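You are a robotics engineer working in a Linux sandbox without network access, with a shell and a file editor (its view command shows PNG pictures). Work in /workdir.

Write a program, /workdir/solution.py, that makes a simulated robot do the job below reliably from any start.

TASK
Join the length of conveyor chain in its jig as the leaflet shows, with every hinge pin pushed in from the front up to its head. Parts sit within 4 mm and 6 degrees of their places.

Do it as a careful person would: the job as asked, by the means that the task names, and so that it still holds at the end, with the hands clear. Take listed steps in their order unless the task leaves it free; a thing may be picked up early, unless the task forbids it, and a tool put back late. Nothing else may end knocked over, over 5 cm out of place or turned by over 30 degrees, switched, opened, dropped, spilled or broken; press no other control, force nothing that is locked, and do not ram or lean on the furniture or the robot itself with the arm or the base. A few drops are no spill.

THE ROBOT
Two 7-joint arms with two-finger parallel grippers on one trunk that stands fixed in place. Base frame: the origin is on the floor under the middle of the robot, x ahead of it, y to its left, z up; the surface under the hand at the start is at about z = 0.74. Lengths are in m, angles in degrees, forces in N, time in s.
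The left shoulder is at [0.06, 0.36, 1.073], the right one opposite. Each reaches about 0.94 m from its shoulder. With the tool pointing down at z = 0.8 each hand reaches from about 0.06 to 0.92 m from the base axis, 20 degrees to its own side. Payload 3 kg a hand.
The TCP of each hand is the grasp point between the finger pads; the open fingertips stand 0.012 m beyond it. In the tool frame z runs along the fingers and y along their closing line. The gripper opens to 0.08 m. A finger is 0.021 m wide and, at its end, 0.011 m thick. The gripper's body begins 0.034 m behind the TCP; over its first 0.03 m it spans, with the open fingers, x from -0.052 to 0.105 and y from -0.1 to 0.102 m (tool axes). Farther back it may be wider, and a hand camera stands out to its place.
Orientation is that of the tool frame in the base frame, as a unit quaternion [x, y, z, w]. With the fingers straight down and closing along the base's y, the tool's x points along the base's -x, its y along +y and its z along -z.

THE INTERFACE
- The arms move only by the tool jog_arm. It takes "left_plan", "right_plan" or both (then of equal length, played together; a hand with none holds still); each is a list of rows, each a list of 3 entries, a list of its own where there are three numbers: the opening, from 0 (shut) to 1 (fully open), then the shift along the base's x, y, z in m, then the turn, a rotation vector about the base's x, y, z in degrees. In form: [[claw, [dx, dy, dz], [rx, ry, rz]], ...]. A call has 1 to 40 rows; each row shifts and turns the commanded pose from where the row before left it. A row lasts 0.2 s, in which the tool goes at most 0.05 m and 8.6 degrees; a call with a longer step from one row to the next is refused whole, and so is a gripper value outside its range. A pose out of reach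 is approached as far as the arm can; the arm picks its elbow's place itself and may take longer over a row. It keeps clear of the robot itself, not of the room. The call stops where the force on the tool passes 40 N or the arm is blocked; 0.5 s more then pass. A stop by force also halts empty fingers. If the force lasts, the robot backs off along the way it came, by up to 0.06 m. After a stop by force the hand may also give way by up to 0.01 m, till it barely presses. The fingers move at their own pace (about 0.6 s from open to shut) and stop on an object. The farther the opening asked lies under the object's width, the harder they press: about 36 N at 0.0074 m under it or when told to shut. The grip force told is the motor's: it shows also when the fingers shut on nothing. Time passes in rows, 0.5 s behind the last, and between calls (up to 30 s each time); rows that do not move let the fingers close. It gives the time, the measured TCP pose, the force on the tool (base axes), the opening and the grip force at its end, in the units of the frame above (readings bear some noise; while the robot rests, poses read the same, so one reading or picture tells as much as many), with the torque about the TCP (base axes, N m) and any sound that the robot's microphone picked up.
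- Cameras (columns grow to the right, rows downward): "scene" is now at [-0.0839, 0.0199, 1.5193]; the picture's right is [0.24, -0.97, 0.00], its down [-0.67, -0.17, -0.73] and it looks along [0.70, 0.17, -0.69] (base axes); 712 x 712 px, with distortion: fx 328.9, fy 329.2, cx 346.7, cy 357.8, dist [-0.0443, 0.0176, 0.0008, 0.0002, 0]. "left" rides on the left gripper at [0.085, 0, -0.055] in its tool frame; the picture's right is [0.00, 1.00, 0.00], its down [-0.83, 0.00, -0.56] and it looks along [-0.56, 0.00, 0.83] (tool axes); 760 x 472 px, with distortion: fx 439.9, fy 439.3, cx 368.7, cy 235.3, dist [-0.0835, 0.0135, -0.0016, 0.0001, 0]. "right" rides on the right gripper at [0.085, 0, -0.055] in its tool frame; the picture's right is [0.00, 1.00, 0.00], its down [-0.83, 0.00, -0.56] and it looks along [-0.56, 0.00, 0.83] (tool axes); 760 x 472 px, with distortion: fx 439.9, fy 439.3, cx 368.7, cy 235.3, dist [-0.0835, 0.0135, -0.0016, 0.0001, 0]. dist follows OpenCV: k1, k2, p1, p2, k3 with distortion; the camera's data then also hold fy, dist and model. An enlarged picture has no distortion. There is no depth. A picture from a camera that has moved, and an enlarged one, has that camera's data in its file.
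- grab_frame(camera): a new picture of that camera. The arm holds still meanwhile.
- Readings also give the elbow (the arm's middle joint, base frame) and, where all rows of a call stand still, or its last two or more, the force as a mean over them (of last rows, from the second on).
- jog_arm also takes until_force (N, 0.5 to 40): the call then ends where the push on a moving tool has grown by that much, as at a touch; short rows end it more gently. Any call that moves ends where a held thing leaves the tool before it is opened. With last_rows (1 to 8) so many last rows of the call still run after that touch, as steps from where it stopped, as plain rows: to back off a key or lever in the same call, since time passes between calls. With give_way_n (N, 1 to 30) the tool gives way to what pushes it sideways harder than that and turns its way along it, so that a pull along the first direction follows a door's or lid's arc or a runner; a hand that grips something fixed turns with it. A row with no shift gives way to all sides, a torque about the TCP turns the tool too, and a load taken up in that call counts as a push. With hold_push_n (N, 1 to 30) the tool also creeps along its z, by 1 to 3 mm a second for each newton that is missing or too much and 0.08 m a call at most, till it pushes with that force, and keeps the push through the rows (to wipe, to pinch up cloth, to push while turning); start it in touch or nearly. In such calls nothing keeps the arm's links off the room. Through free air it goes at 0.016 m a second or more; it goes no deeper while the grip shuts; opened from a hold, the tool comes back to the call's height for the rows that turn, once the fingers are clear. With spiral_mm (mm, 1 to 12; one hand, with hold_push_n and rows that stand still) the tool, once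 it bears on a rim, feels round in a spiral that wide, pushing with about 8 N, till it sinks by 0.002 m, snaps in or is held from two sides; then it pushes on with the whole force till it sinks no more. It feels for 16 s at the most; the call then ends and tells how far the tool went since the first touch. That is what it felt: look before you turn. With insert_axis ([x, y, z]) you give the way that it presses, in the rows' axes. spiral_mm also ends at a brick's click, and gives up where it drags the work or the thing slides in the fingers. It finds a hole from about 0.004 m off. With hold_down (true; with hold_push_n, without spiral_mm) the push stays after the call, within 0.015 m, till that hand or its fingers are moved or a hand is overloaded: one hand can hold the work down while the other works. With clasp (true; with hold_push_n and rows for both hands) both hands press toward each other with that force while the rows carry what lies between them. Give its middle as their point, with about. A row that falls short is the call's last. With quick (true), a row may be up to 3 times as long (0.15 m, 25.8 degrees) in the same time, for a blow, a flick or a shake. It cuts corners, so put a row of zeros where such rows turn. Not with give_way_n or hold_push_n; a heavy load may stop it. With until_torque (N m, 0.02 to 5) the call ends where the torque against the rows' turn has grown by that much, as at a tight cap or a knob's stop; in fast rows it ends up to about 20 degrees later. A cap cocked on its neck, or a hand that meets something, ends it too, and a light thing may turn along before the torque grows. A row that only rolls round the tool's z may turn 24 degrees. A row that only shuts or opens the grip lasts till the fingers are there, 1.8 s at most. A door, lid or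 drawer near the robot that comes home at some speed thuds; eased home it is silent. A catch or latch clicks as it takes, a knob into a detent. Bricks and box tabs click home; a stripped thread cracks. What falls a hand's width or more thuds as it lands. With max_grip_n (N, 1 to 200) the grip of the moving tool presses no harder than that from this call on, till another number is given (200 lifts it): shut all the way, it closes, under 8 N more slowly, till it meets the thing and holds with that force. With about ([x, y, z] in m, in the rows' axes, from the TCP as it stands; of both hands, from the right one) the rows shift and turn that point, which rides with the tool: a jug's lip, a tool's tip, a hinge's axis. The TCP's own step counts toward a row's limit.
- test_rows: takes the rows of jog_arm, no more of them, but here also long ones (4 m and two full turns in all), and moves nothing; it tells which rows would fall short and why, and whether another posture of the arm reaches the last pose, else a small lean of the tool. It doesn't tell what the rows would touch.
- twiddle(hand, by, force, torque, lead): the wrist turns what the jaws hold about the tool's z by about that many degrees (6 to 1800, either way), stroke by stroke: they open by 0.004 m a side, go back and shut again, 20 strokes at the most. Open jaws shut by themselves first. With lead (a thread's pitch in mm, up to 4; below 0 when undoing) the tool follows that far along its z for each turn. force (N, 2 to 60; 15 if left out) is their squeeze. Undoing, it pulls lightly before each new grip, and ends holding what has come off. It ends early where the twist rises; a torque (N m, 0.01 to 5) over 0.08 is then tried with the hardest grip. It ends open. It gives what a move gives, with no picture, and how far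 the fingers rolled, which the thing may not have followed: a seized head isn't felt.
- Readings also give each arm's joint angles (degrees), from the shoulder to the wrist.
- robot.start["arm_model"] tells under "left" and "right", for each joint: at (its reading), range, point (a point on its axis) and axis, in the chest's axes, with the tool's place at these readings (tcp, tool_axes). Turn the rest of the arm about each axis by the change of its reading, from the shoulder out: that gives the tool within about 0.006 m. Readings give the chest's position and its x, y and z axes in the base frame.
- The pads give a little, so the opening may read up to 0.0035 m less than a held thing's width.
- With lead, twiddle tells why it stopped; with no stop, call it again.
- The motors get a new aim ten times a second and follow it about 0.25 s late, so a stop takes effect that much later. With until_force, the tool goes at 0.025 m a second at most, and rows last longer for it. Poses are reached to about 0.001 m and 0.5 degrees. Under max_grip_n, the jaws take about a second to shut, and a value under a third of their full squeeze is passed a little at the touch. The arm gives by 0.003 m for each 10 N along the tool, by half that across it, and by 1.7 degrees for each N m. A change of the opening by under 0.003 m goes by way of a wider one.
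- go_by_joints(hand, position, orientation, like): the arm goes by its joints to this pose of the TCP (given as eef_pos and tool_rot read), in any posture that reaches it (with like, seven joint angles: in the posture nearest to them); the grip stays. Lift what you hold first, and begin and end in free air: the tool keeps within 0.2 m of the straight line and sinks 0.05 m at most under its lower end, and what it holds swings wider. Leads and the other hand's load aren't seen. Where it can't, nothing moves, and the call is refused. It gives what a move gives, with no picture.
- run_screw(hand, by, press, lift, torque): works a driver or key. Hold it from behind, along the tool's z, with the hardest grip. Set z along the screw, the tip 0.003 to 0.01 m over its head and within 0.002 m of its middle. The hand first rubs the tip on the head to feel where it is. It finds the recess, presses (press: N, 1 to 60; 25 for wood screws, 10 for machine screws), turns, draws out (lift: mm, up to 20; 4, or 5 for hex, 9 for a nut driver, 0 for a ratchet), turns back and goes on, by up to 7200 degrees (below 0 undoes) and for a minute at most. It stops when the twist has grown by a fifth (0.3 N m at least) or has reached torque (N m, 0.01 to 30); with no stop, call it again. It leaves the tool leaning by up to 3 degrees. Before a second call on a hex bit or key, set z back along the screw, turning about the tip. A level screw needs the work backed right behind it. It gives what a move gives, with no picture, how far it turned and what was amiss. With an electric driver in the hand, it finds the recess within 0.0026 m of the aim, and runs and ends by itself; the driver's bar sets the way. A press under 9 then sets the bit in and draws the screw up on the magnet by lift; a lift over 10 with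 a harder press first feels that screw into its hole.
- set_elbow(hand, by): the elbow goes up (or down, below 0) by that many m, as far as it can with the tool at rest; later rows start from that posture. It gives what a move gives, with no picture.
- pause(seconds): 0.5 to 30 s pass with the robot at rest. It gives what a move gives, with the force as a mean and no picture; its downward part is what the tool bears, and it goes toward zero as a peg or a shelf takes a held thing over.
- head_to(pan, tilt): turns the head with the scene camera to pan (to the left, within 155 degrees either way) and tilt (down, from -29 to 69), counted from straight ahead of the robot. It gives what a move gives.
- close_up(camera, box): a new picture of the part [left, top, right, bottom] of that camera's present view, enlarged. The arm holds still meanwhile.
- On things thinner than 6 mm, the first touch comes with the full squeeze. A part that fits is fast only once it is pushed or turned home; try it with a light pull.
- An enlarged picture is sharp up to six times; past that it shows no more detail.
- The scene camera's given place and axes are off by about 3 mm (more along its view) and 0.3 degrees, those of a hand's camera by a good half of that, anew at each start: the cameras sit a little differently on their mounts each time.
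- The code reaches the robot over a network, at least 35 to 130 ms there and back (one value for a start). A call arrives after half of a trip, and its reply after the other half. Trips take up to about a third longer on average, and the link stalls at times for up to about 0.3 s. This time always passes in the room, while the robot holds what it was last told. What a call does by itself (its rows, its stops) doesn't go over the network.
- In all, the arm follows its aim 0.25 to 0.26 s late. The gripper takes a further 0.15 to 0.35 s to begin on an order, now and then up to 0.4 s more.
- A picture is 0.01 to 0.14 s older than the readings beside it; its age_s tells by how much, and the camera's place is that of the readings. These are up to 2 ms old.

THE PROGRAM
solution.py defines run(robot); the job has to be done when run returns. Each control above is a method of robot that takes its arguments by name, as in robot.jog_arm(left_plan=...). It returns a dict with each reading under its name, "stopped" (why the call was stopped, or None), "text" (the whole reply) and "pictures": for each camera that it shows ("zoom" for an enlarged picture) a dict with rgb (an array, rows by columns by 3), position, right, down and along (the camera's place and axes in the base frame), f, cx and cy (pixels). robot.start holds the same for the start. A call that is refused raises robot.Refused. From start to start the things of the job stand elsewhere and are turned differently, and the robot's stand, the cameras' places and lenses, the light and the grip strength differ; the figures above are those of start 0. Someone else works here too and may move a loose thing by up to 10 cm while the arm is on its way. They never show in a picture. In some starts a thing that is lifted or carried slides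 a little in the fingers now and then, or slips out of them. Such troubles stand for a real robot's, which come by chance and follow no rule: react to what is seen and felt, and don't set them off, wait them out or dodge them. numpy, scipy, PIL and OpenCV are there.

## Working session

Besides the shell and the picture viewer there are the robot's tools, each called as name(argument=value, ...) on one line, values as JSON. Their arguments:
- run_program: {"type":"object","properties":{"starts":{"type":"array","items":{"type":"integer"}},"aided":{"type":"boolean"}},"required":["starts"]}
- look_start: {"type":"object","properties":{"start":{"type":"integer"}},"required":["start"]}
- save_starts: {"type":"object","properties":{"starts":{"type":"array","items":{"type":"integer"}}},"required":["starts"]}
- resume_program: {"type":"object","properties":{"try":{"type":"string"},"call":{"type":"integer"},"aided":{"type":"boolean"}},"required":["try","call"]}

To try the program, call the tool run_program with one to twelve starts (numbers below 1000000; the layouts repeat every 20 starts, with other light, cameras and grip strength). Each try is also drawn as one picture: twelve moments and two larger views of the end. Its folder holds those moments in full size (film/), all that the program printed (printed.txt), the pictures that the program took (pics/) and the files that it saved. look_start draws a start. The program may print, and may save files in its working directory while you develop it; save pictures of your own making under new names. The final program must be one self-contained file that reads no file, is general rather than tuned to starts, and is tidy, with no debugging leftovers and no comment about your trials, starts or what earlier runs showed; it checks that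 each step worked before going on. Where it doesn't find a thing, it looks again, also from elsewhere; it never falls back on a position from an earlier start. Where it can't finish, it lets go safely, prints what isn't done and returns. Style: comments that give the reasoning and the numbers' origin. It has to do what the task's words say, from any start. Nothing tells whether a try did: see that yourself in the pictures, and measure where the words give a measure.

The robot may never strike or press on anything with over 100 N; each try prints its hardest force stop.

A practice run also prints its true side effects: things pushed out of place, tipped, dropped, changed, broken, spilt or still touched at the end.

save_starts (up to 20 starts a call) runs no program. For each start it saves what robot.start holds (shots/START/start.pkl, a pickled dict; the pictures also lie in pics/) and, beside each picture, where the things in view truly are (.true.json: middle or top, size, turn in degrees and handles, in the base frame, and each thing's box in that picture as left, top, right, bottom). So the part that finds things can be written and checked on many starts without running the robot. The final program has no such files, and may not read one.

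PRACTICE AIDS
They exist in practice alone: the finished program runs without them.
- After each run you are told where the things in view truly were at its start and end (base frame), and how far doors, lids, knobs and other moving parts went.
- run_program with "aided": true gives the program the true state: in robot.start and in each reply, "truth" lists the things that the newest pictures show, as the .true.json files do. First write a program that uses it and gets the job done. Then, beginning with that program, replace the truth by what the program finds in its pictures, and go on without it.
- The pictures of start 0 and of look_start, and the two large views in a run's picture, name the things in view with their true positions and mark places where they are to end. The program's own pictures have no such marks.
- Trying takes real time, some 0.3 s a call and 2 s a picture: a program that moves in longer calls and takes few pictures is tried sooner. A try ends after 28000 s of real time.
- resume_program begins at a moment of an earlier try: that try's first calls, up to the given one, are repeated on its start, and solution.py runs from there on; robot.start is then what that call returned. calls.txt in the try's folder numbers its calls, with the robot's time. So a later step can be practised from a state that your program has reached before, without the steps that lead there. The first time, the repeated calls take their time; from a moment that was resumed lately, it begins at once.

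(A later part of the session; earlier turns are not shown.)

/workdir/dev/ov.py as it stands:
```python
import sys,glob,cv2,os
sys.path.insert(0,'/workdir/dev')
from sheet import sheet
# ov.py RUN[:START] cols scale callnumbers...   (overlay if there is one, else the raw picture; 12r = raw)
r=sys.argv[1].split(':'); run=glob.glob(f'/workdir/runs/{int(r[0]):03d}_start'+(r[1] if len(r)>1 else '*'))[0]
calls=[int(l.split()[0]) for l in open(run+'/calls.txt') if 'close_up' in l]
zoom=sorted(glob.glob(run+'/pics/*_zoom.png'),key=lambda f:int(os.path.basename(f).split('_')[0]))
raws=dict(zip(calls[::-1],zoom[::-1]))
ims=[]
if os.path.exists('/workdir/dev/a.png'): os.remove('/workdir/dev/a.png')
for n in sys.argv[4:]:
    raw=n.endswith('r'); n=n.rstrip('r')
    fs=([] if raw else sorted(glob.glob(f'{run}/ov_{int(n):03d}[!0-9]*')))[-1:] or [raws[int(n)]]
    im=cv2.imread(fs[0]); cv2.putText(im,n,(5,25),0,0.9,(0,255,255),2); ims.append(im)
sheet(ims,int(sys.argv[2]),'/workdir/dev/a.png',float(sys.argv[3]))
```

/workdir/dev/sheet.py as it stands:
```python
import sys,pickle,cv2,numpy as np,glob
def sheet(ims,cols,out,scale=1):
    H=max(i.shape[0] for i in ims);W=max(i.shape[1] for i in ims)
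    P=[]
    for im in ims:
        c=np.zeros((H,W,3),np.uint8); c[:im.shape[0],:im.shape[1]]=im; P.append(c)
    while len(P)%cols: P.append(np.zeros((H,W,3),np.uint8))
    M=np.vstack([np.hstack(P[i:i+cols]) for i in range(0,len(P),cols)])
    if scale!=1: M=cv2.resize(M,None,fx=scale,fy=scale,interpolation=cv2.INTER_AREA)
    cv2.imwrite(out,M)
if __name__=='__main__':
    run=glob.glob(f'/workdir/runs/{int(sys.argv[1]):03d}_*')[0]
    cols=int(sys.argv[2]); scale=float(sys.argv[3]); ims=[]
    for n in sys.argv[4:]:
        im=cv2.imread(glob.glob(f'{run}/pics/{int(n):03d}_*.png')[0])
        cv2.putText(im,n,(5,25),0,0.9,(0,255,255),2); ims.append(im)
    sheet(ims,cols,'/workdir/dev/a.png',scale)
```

View /workdir/start0/pics/000_scene.png

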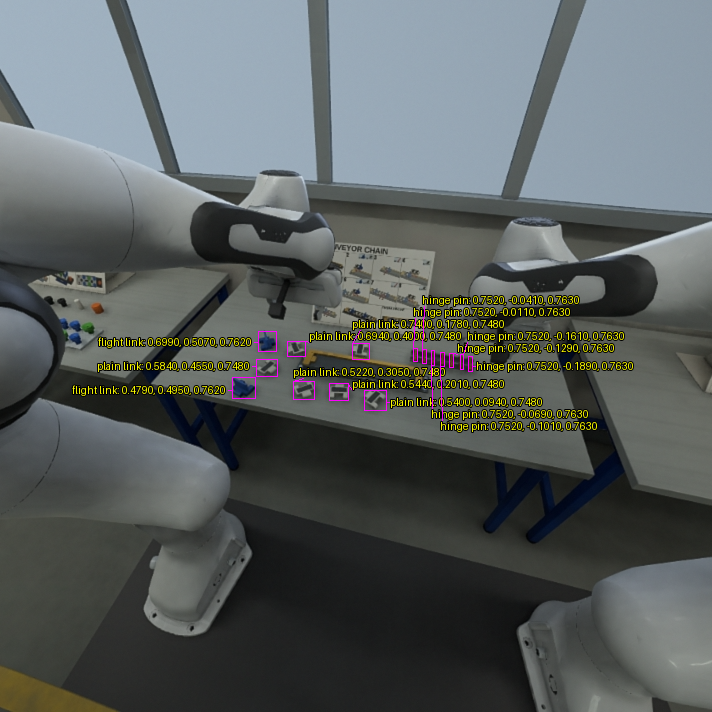

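```bash
cd /workdir && sed -n 1,175p runs/010_start1/log.txt | cut -c1-230
```

```text
[0] SURVEY
[1]    t3 l rows 13 d[-301.5  391.3  -11.4] uf None -> [ 272.6  723.  1080. ] F[-0.7  0.  -0.3] w79.9 j[-33, -25, -25, 141, -12, 62, 10]  
[2]    t7 r rows 14 d[-292.6 -401.2   33.2] uf None -> [ 325.9 -685.1 1079.8] F[ 0.   0.3 -0.5] w80.0 j[-24, -25, -24, 141, -11, 63, 9]  
[7]    t17 l rows 28 d[ 390.1 -552.4 -231.4] uf None -> [662.8 170.3 848.8] F[ 0.5 -0.1  1.1] w79.9 j[9, 47, 9, 79, 1, 81, 16]  
[9]    t20 l rows 15 d[-31.   10.5   5.2] uf None -> [631.5 180.6 853.3] F[-0.6  0.7 -0.3] w79.9 j[-6, 29, 23, 116, -18, 38, -61]  
[11]    t23 l rows 12 d[ 10.3 -10.4   0. ] uf None -> [642.  170.7 852.6] F[-0.3 -0.1  0. ] w79.9 j[-19, 36, 39, 112, -32, 44, -142]  
[12]  calibrate fit yellow match 0.93 off [1.36 6.31 1.9  0.   0.01 0.15]
[12]  calibrate fit yellow match 0.91 off [-0.  0.  0.  0. -0.  0.]
[12]  calibrate fit black match 0.37 off [-0.18  0.   -0.21  0.    0.   -0.  ]
[12]  calibrated left cam [ 0.32 -1.13 -0.35 -0.23  0.06 -0.23] fing [0. 0. 0.] jig [662.15 169.08 770.53] [0.8  5.67 2.63 0.   0.   0.38]
[13]    t32 l rows 37 d[-369.3  552.3  226.2] uf None -> [ 272.7  722.6 1077.1] F[-0.5  0.7  0.3] w79.9 j[-97, -27, 35, 141, 17, 63, -14]  
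[14]  noted [('b', 648, 276, 762, 84, 0.76), ('w', 642, 471, 749, -159, 0.7), ('b', 568, 331, 762, 2, 0.7), ('w', 539, 47, 749, 39, 0.62), ('w', 521, 208, 749, -101, 0.61), ('w', 765, 372, 749, 137, 0.54), ('w', 740, 45, 749, -54,
[15]  noted [('w', 539, 47, 749, 39, 0.65), ('w', 514, -67, 749, -61, 0.58), ('w', 740, 45, 749, -54, 0.53), ('r', 748, -158, 764, -90, 0.85), ('r', 748, -216, 764, -90, 0.84), ('r', 748, -187, 764, -90, 0.84), ('r', 748, -275, 76
[15] ADD_LINK 0
[15]  plan [539.  47. 749.] left cost 0 open 68 risk 0.0 reach 223 None
[16]    t40 l rows 29 d[ 266.6 -675.1 -242.4] uf None -> [540.2  49.  838.4] F[-0.3  0.6  0.8] w68.1 j[-80, -65, 107, 117, 73, 65, 30]  
[17]  noted [('w', 521, 209, 749, -101, 0.73), ('w', 539, 47, 749, 39, 0.57)]
[17]  plan [539.  47. 749.] left cost 0 open 68 risk 0.0 reach 223 None
[18]    t41 l rows 1 d[-0.   0.3  0. ] uf None -> [540.1  48.9 837.6] F[ 0.7  0.1 -0.5] w68.1 j[-80, -65, 107, 117, 73, 65, 30]  
[19]    t44 l rows 13 d[  0.    0.  -64.8] uf 4 -> [538.8  48.5 772.3] F[-0.5  0.6 -0.4] w68.1 j[-84, -69, 114, 115, 78, 60, 28]  
[20]    t46 l rows 5 d[  0.   0. -12.] uf 6 -> [540.1  48.4 760.5] F[0.2 0.4 0. ] w68.1 j[-85, -70, 115, 114, 79, 60, 28]  
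[21]    t47 l rows 1 d[-0.6 -0.6  0.1] uf 6 -> [539.1  48.2 760.4] F[ 0.6 -0.2  0.6] w68.1 j[-84, -70, 115, 114, 80, 60, 28]  
[22]    t48 l rows 1 d[0. 0. 0.] uf None -> [539.1  48.2 760.5] F[ 0.3  0.8 -0.1] w55.0 j[-84, -70, 115, 114, 80, 60, 28]  
[22] LAY_LINK 0
[23]    t54 l rows 23 d[92.2 74.1 52.1] uf None -> [631.7 122.2 810.6] F[ 0.7  0.4 -0.7] w55.0 j[-104, -58, 121, 107, 63, 55, -103]  
[24]  see_held fit white match 0.89 off [ 1.   -1.32  0.07  0.11 -0.56 -0.25]
[24]  held [ 0.53 -1.32  0.28 -0.11 -0.56 -0.18]
[24]  lay_link fit yellow match 0.94 off [ 0.28  0.13 -0.25 -0.    0.   -0.03]
[25]    t56 l rows 7 d[  1.5   0.5 -20.5] uf 6 -> [632.5 123.8 791.4] F[ 0.2  0.  -0.3] w55.0 j[-105, -60, 122, 106, 64, 54, -104]  
[26]    t57 l rows 1 d[ 0.2 -1.   0.5] uf 6 -> [632.4 122.7 791.3] F[ 0.1  0.  -0.7] w55.0 j[-105, -60, 122, 106, 64, 54, -103]  
[27]    t57 l rows 1 d[ 0.2 -0.3  0.6] uf 6 -> [632.6 121.8 792. ] F[ 0.1  0.  -0.4] w55.0 j[-105, -60, 122, 106, 64, 54, -103]  
[28]    t60 l rows 11 d[5. 0. 0.] uf 2 -> [635.3 121.7 792.7] F[-0.6  0.3 -0.7] w55.0 j[-106, -60, 122, 105, 64, 55, -103] STOP stopped in row 9 (left hand): the force on the tool changed by as much as was asked; the c 
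[29]    t61 l rows 1 d[0.4 0.  0. ] uf 7 -> [635.4 122.1 792.5] F[-2.2 -1.6  0.5] w55.0 j[-106, -60, 122, 105, 64, 55, -103]  
[30]    t64 l rows 13 d[ 0.3 19.1  0. ] uf 7 -> [635.5 141.  792.5] F[-2.9 -0.8  0.1] w55.0 j[-106, -60, 122, 107, 64, 54, -105]  
[31]    t66 l rows 10 d[ 0.   0.  -4.5] uf 2 -> [635.5 141.6 790.5] F[ 0.3  0.3 -0.3] w55.0 j[-106, -60, 122, 107, 64, 54, -106] STOP stopped in row 6 (left hand): the force on the tool changed by as much as was asked; the c 
[32]    t67 l rows 1 d[0. 0. 0.] uf None -> [635.5 141.6 790.5] F[-0.5 -0.4  0.3] w67.8 j[-106, -60, 122, 107, 64, 54, -106]  
[33]    t68 l rows 2 d[ 0.  0. 60.] uf None -> [632.9 141.  850.5] F[ 0.2 -0.2 -0.6] w67.8 j[-102, -55, 116, 109, 59, 58, -104]  
[34]  check_link fit white match 0.75 off [-0.8  -0.19 -0.15 -0.03 -0.73 -0.14]
[34] ADD_LINK 1
[34]  plan [648. 276. 762.] left cost 0 open 68 risk 0.0 reach 201 None
[35]    t73 l rows 22 d[ 11.8 134.9 -13. ] uf None -> [647.3 276.5 837.8] F[ 0.2  0.  -0.9] w67.8 j[-107, -70, 105, 112, 76, 69, 50]  
[36]  noted [('b', 647, 276, 762, 83, 0.69), ('b', 567, 332, 762, 2, 0.53)]
[36]  plan [647. 276. 762.] left cost 0 open 68 risk 0.0 reach 202 None
[37]    t74 l rows 1 d[-0.3  0.2  0. ] uf None -> [646.8 276.3 837.8] F[ 0.2 -0.5  0. ] w67.8 j[-107, -70, 105, 112, 76, 69, 50]  
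[38]    t78 l rows 14 d[  0.    0.  -65.1] uf 4 -> [646.  276.2 772.6] F[-0.9  0.4 -1.1] w67.8 j[-110, -74, 112, 110, 81, 64, 48]  
[39]    t79 l rows 5 d[  0.   0. -12.] uf 6 -> [646.1 276.1 761.9] F[-0.3  0.1  0.4] w67.8 j[-110, -74, 113, 110, 82, 64, 48]  
[40]    t80 l rows 1 d[ 0.8  0.1 -0.9] uf 6 -> [647.2 275.9 761. ] F[-0.4 -0.2  0.1] w67.8 j[-110, -74, 113, 109, 82, 64, 48]  
[41]    t82 l rows 1 d[0. 0. 0.] uf None -> [647.1 275.9 761.1] F[ 0.5 -0.1  0.3] w55.6 j[-110, -74, 113, 109, 82, 64, 48]  
[41] LAY_LINK 1
[42]    t88 l rows 28 d[ -15.9 -193.6   52.9] uf None -> [630.9  82.  813.3] F[-0.7  0.3 -0.2] w55.6 j[-103, -59, 121, 103, 62, 57, -98]  
[43]  see_held fit blue match 0.61 off [ 0.04 -0.88 -0.83 -0.03 -0.7   0.13]
[43]  see_held best_fit blue match 0.76 off [-0.97 -0.44  0.91  0.1   0.42  0.02]
[43]  see_held fit blue match 0.78 off [-0.08 -0.01  0.03  0.08  0.28 -0.02]
[43]  held [-0.66 -1.33 -0.53  0.13  0.15  0.06]
[43]  lay_link fit yellow match 1.00 off [-0.   -0.09 -0.12 -0.    0.   -0.  ]
[44]    t92 l rows 7 d[  1.3  -1.  -20.4] uf 6 -> [633.4  81.9 792.6] F[ 0.  -0.7  0.2] w55.6 j[-104, -61, 123, 102, 63, 55, -99]  
[45]    t94 l rows 11 d[5. 0. 0.] uf 2 -> [635.3  82.5 792.9] F[-0.5 -0.9 -0.8] w55.6 j[-105, -61, 123, 101, 63, 56, -99] STOP stopped in row 6 (left hand): the force on the tool changed by as much as was asked; the c 
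[46]    t94 l rows 1 d[0.4 0.  0. ] uf 7 -> [635.7  81.6 793. ] F[-1.1  0.2 -0.1] w55.6 j[-105, -61, 123, 101, 63, 56, -99]  
[47]    t98 l rows 13 d[ 0.3 19.1  0. ] uf 7 -> [635.4 101.2 793. ] F[ 0.1 -0.5 -0.7] w55.6 j[-105, -60, 123, 103, 63, 55, -101]  
[48]    t98 l rows 1 d[ 0.  -0.4  0. ] uf 5 -> [635.4 101.2 792.8] F[-0.3 -0.2  0.4] w55.6 j[-105, -60, 123, 103, 63, 55, -101]  
[49]    t99 l rows 1 d[ 0.  -0.4  0. ] uf 5 -> [635.5 100.  792.8] F[0.3 0.5 0.2] w55.6 j[-105, -60, 123, 103, 63, 55, -101]  
[50]    t100 l rows 2 d[-0.   0.5  0. ] uf 5 -> [635.5 100.  792.8] F[-0.6 -0.8 -0.9] w55.6 j[-105, -60, 123, 103, 63, 55, -101]  
[51]    t102 l rows 10 d[ 0.   0.  -4.5] uf 2 -> [635.6 101.1 790.9] F[-0.7  0.  -0.1] w55.6 j[-106, -61, 123, 103, 63, 55, -101] STOP stopped in row 6 (left hand): the force on the tool changed by as much as was asked; the c 
[52]    t103 l rows 1 d[0. 0. 0.] uf None -> [635.6 101.1 790.9] F[-0.1  0.2 -0.5] w67.5 j[-106, -61, 123, 103, 63, 55, -101]  
[53]    t104 l rows 2 d[ 0.  0. 60.] uf None -> [636.9 100.4 850.7] F[ 1.6  0.5 -1.2] w67.5 j[-102, -56, 118, 105, 59, 59, -100]  
[54]  check_link fit blue match 0.78 off [-0.59 -0.07 -0.23 -0.04 -0.21  0.2 ]
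[54] ADD_PIN 1
[54]  plan [ 748. -158.  764.] right cost 0.0 open 17 risk 0.0 reach 113 None
[55]    t111 l rows 26 d[-363.4  621.8  229. ] uf None -> [ 275.3  721.2 1079.4] F[-0.3 -0.7 -0.2] w67.5 j[-123, -42, 55, 139, 35, 72, -28]  
[56]    t117 r rows 26 d[ 340.9  515.  -228.8] uf None -> [ 666.4 -170.1  851.9] F[0.8 0.8 0.3] w80.0 j[11, 47, 6, 78, 3, 82, 15]  
[58]    t120 r rows 15 d[-31.1 -10.4   5.2] uf None -> [ 634.6 -180.4  856. ] F[-0.6  0.7  0.1] w80.0 j[-3, 28, 20, 116, -15, 38, -63]  
[60]    t124 r rows 12 d[10.4 10.4  0. ] uf None -> [ 645.1 -170.4  855.9] F[0.5 0.  0.8] w80.0 j[-16, 35, 36, 112, -30, 43, -143]  
[61]  calibrate fit yellow match 0.87 off [ 1.15  2.39 -0.23 -0.   -0.01 -0.05]
[61]  calibrate fit yellow match 0.83 off [ 0.    0.01  0.01 -0.    0.   -0.  ]
[61]  calibrate fit black match 0.27 off [-0.28  0.   -0.33  0.    0.   -0.  ]
[61]  calibrated right cam [-1.21 -1.61  0.98 -0.02  0.21  0.32] fing [0. 0. 0.] jig [664.11 167.3  771.46] [ 1.78  1.96  0.93  0.    0.   -0.29]
[62]    t126 r rows 2 d[ 66.5  10.8 -17.8] uf None -> [ 713.4 -158.7  837.6] F[ 0.  -0.2 -0.1] w17.1 j[-10, 46, 33, 94, -31, 50, -146]  
[63]  noted [('r', 751, -161, 762, -90, 0.94), ('r', 751, -191, 762, -90, 0.93), ('r', 751, -251, 762, -90, 0.77), ('r', 751, -220, 762, -90, 0.76)]
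[63]  plan [ 751. -161.  762.] right cost 0.0 open 17 risk 0.0 reach 112 None
[64]    t127 r rows 1 d[ 2.8 -2.6  0. ] uf None -> [ 715.8 -161.   837.5] F[0.3 0.4 0.8] w17.1 j[-10, 47, 33, 93, -31, 50, -146]  
[65]    t130 r rows 12 d[  0.    0.  -56.9] uf 4 -> [ 714.1 -160.9  780.7] F[ 0.  -0.3 -0.1] w17.1 j[-8, 52, 30, 92, -34, 45, -144]  
[66]    t131 r rows 5 d[  0.   0. -12.] uf 6 -> [ 714.3 -161.4  769.2] F[ 0.6 -0.2 -0.3] w17.1 j[-8, 54, 29, 91, -34, 44, -144]  
[67]    t132 r rows 1 d[1.7 0.6 0.2] uf 6 -> [ 716.4 -161.4  769.1] F[ 0.5 -0.4  0.6] w17.1 j[-8, 54, 29, 91, -34, 45, -144]  
[68]    t133 r rows 1 d[0.5 0.6 0.3] uf 6 -> [ 716.2 -160.3  770.1] F[ 0.3 -0.3 -0.5] w17.1 j[-8, 54, 29, 91, -34, 45, -144]  
[69]    t134 r rows 1 d[ 0.6 -0.1 -0.3] uf 6 -> [ 717.4 -161.2  769.7] F[ 0.4 -0.7  0.6] w17.1 j[-8, 54, 29, 90, -34, 45, -144]  
[70]    t135 r rows 1 d[0. 0. 0.] uf None -> [ 717.3 -161.   769.7] F[-0.6  0.1 -0.1] w9.8 j[-8, 54, 29, 90, -34, 45, -144]  
[70] THREAD_PIN 1
[71]    t138 r rows 15 d[-117.   280.6   69.5] uf None -> [599.9 120.8 839. ] F[-0.3  0.2  0. ] w9.8 j[17, 53, 33, 81, -32, 55, -122]  
[72]  see_held fit red match 0.69 off [-0.9   0.21 -0.58 -0.65  0.    0.58]
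[72]  see_held best_fit red match 0.89 off [ 0.03  0.04 -0.01  0.12 -0.    0.31]
[72]  see_held fit red match 0.92 off [ 0.11  0.01  0.    0.01 -0.    0.23]
[72]  held [-0.76  0.17 -0.68 -0.36  0.12  1.05]
[72]  see_joint fit yellow match 0.90 off [-0.46 -0.99  0.15  0.    0.    0.14]
[72]  see_joint fit white match 0.65 off [-0.74  0.58 -0.57  0.02 -0.02 -0.  ]
[72]  see_joint fit blue match 0.45 off [-1.42 -0.04 -0.33  0.   -0.01  0.07]
[73]    t141 r rows 4 d[-65.3   1.2 -26.7] uf None -> [535.8 121.9 811.2] F[0.1 0.  0.2] w9.8 j[17, 48, 33, 95, -34, 47, -114]  
[74]    t143 r rows 6 d[  3.  -0. -25.] uf 6 -> [538.5 121.2 786.4] F[ 0.4  0.2 -0.3] w9.8 j[18, 51, 32, 94, -36, 45, -113]  
[75]    t144 r rows 1 d[0.  0.1 0.6] uf 6 -> [538.1 121.5 787.7] F[ 0.6 -0.6 -0.5] w9.8 j[18, 51, 32, 94, -36, 45, -113]  
[76]    t145 r rows 39 d[60.  -0.1  0. ] uf 6 -> [540.4 121.7 787. ] F[-0.8 -0.4  0.1] w9.8 j[18, 52, 32, 93, -36, 45, -114] STOP stopped in row 5 (right hand): the force on the tool changed by as much as was asked; the  
[77]    t146 r rows 2 d[-5.5  0.   0. ] uf None -> [535.9 121.8 787.3] F[-0.4 -0.1  0.4] w9.8 j[18, 51, 32, 94, -36, 45, -113]  
[77] THREAD_PIN 1
[78]    t148 r rows 7 d[64.1 -1.5 52.3] uf None -> [598.7 118.8 839.7] F[ 0.  -0.6 -0.9] w9.8 j[17, 52, 33, 82, -32, 55, -121]  
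[79]  see_held fit red match 0.97 off [ 0.12 -0.   -0.13  0.61  0.   -0.23]
[79]  held [-0.64  0.17 -0.81  0.25  0.12  0.81]
[79]  see_joint fit yellow match 0.90 off [-0.12 -0.01 -0.09  0.   -0.   -0.01]
[79]  see_joint fit white match 0.69 off [-0.62  0.52 -0.5   0.01 -0.01  0.04]
[79]  see_joint fit blue match 0.49 off [-1.31 -0.09 -0.38  0.   -0.02 -0.07]
[80]    t150 r rows 4 d[-64.    1.7 -27.2] uf None -> [535.8 120.9 813.5] F[ 0.5 -0.2  0.6] w9.8 j[17, 48, 33, 95, -34, 47, -114]  
[81]    t152 r rows 6 d[  3.  -0. -25.] uf 6 -> [538.7 121.6 787.4] F[-0.2 -0.8  0.1] w9.8 j[18, 52, 32, 93, -35, 46, -114]  
[82]    t154 r rows 39 d[60.  -0.1  0. ] uf 6 -> [540.6 122.6 786.9] F[-0.7  0.2  0.1] w9.8 j[18, 52, 32, 93, -35, 46, -114] STOP stopped in row 5 (right hand): the force on the tool changed by as much as was asked; the  
[83]    t154 r rows 2 d[-5.6  0.   0. ] uf None -> [536.1 121.9 787.1] F[0.2 0.1 0. ] w9.8 j[18, 51, 32, 94, -35, 45, -114]  
[83] THREAD_PIN 1
[84]    t156 r rows 7 d[64.1 -1.5 52.4] uf None -> [599.7 120.5 840.7] F[-0.5  0.   0.8] w9.8 j[17, 53, 33, 81, -32, 56, -121]  
[85]  see_held fit red match 0.97 off [ 0.4  -0.23  0.04  0.64  0.   -0.32]
[85]  held [-0.24 -0.06 -0.77  0.89  0.13  0.49]
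[85]  see_joint fit yellow match 0.88 off [-0.11 -0.17 -0.26  0.   -0.    0.01]
[85]  see_joint fit white match 0.69 off [-0.52  0.56 -0.37  0.01 -0.02  0.05]
[85]  see_joint fit blue match 0.40 off [-1.27  0.01 -0.38  0.   -0.01  0.01]
[86]    t158 r rows 4 d[-63.8   1.8 -27.6] uf None -> [536.4 122.3 814. ] F[-0.1  0.5  0.4] w9.8 j[17, 49, 33, 94, -33, 48, -115]  
[87]    t160 r rows 6 d[  3.  -0. -25.] uf 6 -> [538.2 122.  787.1] F[-0.2 -0.4  0.6] w9.8 j[18, 52, 32, 93, -34, 46, -115]  
[88]    t162 r rows 39 d[60.  -0.1  0. ] uf 6 -> [540.6 122.8 786.8] F[-1.1 -1.1 -0.8] w9.8 j[18, 52, 32, 92, -34, 47, -115] STOP stopped in row 5 (right hand): the force on the tool changed by as much as was asked; the  
[89]    t162 r rows 2 d[-5.3  0.   0. ] uf None -> [535.8 122.1 787.3] F[ 0.3 -0.3 -0.6] w9.8 j[18, 52, 32, 93, -34, 46, -115]  
[89] THREAD_PIN 1
[90]    t164 r rows 7 d[64.  -1.4 52.4] uf None -> [599.8 121.1 840.2] F[-0.3 -0.4 -0.1] w9.8 j[17, 53, 33, 81, -31, 56, -122]  
[91]  see_held fit red match 0.98 off [ 0.05 -0.05  0.17  0.46  0.   -0.27]
[91]  held [-0.19 -0.11 -0.6   1.35  0.13  0.22]
[91]  see_joint fit yellow match 0.92 off [-0.12  0.03 -0.24  0.   -0.   -0.01]
[91]  see_joint fit white match 0.72 off [-0.38  0.43 -0.34  0.02 -0.02  0.06]
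[91]  see_joint fit blue match 0.49 off [-1.06  0.09 -0.58  0.01 -0.    0.  ]
[92]    t166 r rows 4 d[-63.8   1.3 -27.9] uf None -> [536.9 123.4 812.7] F[-0.2 -0.1  0.1] w9.8 j[17, 49, 34, 94, -33, 48, -116]  
[93]    t168 r rows 6 d[  3.  -0. -25.] uf 6 -> [538.5 122.  786.2] F[-0.5  0.   0.3] w9.8 j[18, 52, 32, 92, -34, 47, -116]  
[94]    t169 r rows 39 d[60.  -0.1  0. ] uf 6 -> [540.7 122.2 786. ] F[-0.7 -0.4 -0.4] w9.8 j[18, 52, 32, 92, -34, 47, -116] STOP stopped in row 5 (right hand): the force on the tool changed by as much as was asked; the  
[95]    t170 r rows 2 d[-5.2  0.   0. ] uf None -> [536.1 121.8 785.9] F[ 0.8 -0.1  0.3] w9.8 j[18, 52, 32, 93, -34, 46, -116]  
[95] TROUBLE in add_pin the pin does not go into its hole
[95] RECOVER
[95] PUT_DOWN
[96]    t174 r rows 16 d[ 182.  -282.5    8.6] uf None -> [ 717.8 -160.9  795. ] F[-0.9  0.4 -0.3] w9.8 j[-8, 51, 30, 90, -31, 48, -146]  
[97]    t176 r rows 7 d[  0.   0. -19.] uf 2 -> [ 716.8 -159.6  776.5] F[ 0.1 -0.7  0. ] w9.8 j[-7, 53, 29, 90, -32, 47, -145]  
[98]    t179 r rows 18 d[  0.   0. -12.] uf 2 -> [ 717.6 -159.6  769.8] F[ 0.4 -0.5  0.3] w9.8 j[-7, 54, 29, 89, -32, 46, -145] STOP stopped in row 11 (right hand): the force on the tool changed by as much as was asked; the 
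[99]    t180 r rows 1 d[0. 0. 0.] uf None -> [ 717.6 -159.5  769.8] F[ 0.5  0.2 -1.4] w16.7 j[-7, 54, 29, 89, -32, 46, -145]  
[99] SURVEY
[100]    t189 r rows 37 d[-389.8 -523.   310.1] uf None -> [ 327.4 -681.7 1079. ] F[-0.1  0.3  0. ] w16.7 j[-68, -24, 17, 141, 8, 62, -6]  
[101]  noted [('b', 567, 331, 763, 2, 0.68), ('w', 520, 208, 750, -101, 0.6), ('w', 764, 372, 749, 137, 0.56), ('w', 739, 45, 750, 126, 0.54)]
[102]  noted [('w', 513, -67, 750, -61, 0.58), ('w', 739, 45, 750, 126, 0.53), ('r', 747, -187, 764, -90, 0.84), ('r', 747, -275, 765, -90, 0.83), ('r', 747, -247, 764, -90, 0.83), ('r', 747, -216, 765, -90, 0.83), ('r', 747, -306
[102] ADD_PIN 1
[102]  plan [ 747. -156.  765.] right cost 0.0 open 17 risk 0.0 reach 114 None
[103]    t198 r rows 37 d[ 385.9  527.  -241.4] uf None -> [ 715.3 -153.   837.4] F[ 0.7  0.1 -0.6] w16.7 j[-9, 46, 31, 93, -30, 50, -146]  
[104]  noted [('r', 751, -191, 762, -90, 0.96), ('r', 751, -160, 762, -90, 0.95), ('r', 751, -220, 762, -90, 0.79), ('r', 751, -251, 762, -90, 0.78)]
[104]  plan [ 751. -160.  762.] right cost 0.0 open 17 risk 0.0 reach 111 None
[105]    t199 r rows 1 d[ 4.2 -2.9  0. ] uf None -> [ 719.4 -156.3  837.9] F[ 0.3  0.1 -1.1] w16.7 j[-9, 47, 31, 92, -30, 50, -146]  
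[106]    t202 r rows 12 d[  0.    0.  -56.5] uf 4 -> [ 718.6 -157.1  782. ] F[-0.4 -0.9 -0.1] w16.7 j[-7, 52, 28, 90, -32, 46, -145]  
[107]    t204 r rows 5 d[  0.   0. -12.] uf 6 -> [ 718.8 -157.3  770.1] F[ 0.2 -0.4 -0.1] w16.7 j[-7, 54, 28, 90, -33, 45, -145]  
[108]    t205 r rows 1 d[-0.6 -1.3 -0.1] uf 6 -> [ 717.9 -158.5  770.5] F[-0.3 -0.2  0.7] w16.7 j[-7, 54, 28, 90, -33, 45, -145]  
[109]    t206 r rows 1 d[-0.  -0.6 -0.3] uf 6 -> [ 717.9 -159.5  770.2] F[ 0.2 -0.3  0. ] w16.7 j[-7, 54, 28, 90, -33, 45, -145]  
[110]    t207 r rows 1 d[0. 0. 0.] uf None -> [ 717.9 -159.5  770.2] F[ 0.8  0.3 -0.5] w9.8 j[-7, 54, 28, 90, -33, 45, -145]  
[110] THREAD_PIN 1
[111]    t210 r rows 15 d[-118.7  280.3   68.8] uf None -> [599.2 121.4 837.9] F[-0.7  0.7  0.9] w9.8 j[18, 53, 32, 82, -31, 55, -123]  
[112]  see_held fit red match 0.97 off [-0.25 -0.13 -0.17  0.05  0.   -0.2 ]
[112]  held [-0.25 -0.16 -0.39  0.08  0.11 -0.52]
[112]  see_joint fit yellow match 0.91 off [-0.11 -0.    0.15  0.   -0.   -0.01]
[112]  see_joint fit white match 0.73 off [-0.4   0.38 -0.35  0.01 -0.03 -0.03]
[112]  see_joint fit blue match 0.55 off [-1.22  0.22 -0.5   0.02 -0.04 -0.  ]
[113]    t212 r rows 4 d[-63.6   1.2 -27.2] uf None -> [536.9 122.9 810. ] F[ 0.8  0.4 -0.4] w9.8 j[18, 49, 32, 94, -33, 47, -116]  
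[114]    t214 r rows 6 d[  3.  -0. -25.] uf 6 -> [538.9 122.7 785.1] F[-0.7  0.4  1. ] w9.8 j[19, 52, 31, 93, -34, 46, -116]  
[115]    t215 r rows 1 d[-0.  -0.4  0.9] uf 6 -> [539.4 122.5 786.5] F[0.  0.4 0.1] w9.8 j[18, 51, 31, 93, -34, 46, -116]  
[116]    t216 r rows 39 d[60.  -0.1  0. ] uf 6 -> [540.7 123.  787.1] F[-0.7 -0.4  0. ] w9.8 j[19, 52, 31, 93, -34, 46, -116] STOP stopped in row 5 (right hand): the force on the tool changed by as much as was asked; the  
[117]    t217 r rows 2 d[-5.2  0.   0. ] uf None -> [536.  122.3 787.1] F[-0.1  0.  -0.1] w9.8 j[18, 51, 31, 94, -34, 45, -115]  
[117] THREAD_PIN 1
[118]    t219 r rows 7 d[63.8 -1.4 52.5] uf None -> [599.2 119.4 840.2] F[-0.4 -0.3 -0.7] w9.8 j[17, 52, 32, 82, -31, 55, -123]  
[119]  see_held fit red match 0.97 off [-0.24 -0.1  -0.45  0.58  0.   -0.07]
[119]  held [-0.5  -0.26 -0.84  0.66  0.11 -0.6 ]
[119]  see_joint fit yellow match 0.92 off [ 0.02 -0.12 -0.26  0.   -0.    0.02]
[119]  see_joint fit white match 0.70 off [-0.33  0.47 -0.36  0.01 -0.01 -0.3 ]
[119]  see_joint fit blue match 0.51 off [-1.1  -0.14 -0.3   0.   -0.01 -0.15]
[120]    t221 r rows 4 d[-64.   1. -27.] uf None -> [536.3 121.  812. ] F[-0.3  0.8  0.4] w9.8 j[17, 48, 33, 94, -33, 48, -117]  
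```

```bash
cd /workdir && python3 dev/ov.py 10 3 0.7 57 63 72 79r 85 91 && ls runs/011_start1 && cat runs/011_start1/printed.txt | head -40
```

```text
calls.txt
film
film.png
pics
printed.txt
solution.py
 | 119.1 786.4  1.2 | 120.0 786.4  1.1 | 120.7 786.7  1.2 | 122.2 786.7  1.2 | 123.2 786.8  1.2 | 124.2 786.6  1.3 | 124.7 786.5  1.2
 | 119.0 785.0  1.3 | 119.5 784.9  1.4 | 121.0 785.6  8.9 | 121.9 785.1  9.4 | 123.3 785.8 10.3 | 124.1 785.4  5.2 | 125.3 785.5  1.1
 | 119.3 785.0  0.9 | 119.8 784.6  1.1 | 121.3 784.3  8.7 | 122.0 784.3  9.3 | 123.7 784.3  8.7 | 124.0 784.2 10.2 | 124.3 784.5  4.8
 | 118.6 783.7  0.9 | 119.7 783.0  1.1 | 120.8 783.4  1.1 | 122.8 783.6 10.3 | 123.1 784.0 10.6 | 124.5 783.8  9.5 | 125.5 783.5  3.4
 | 118.9 787.4  1.0 | 120.0 787.3  1.0 | 120.9 787.8  1.0 | 122.3 788.4  1.1 | 123.3 787.6  1.1 | 124.4 787.5  1.2 | 125.7 788.2  1.3
 | 119.2 789.2  0.9 | 119.9 789.3  1.2 | 121.0 788.4  1.2 | 122.0 788.0  1.0 | 122.8 788.7  1.1 | 124.4 789.0  1.3 | 125.6 788.7  1.1
 | 118.9 789.6  1.3 | 119.4 789.6  1.2 | 120.9 789.6  1.2 | 122.6 789.1  1.3 | 122.6 789.4  1.1 | 124.5 789.1  1.1 | 125.8 788.9  1.1
```

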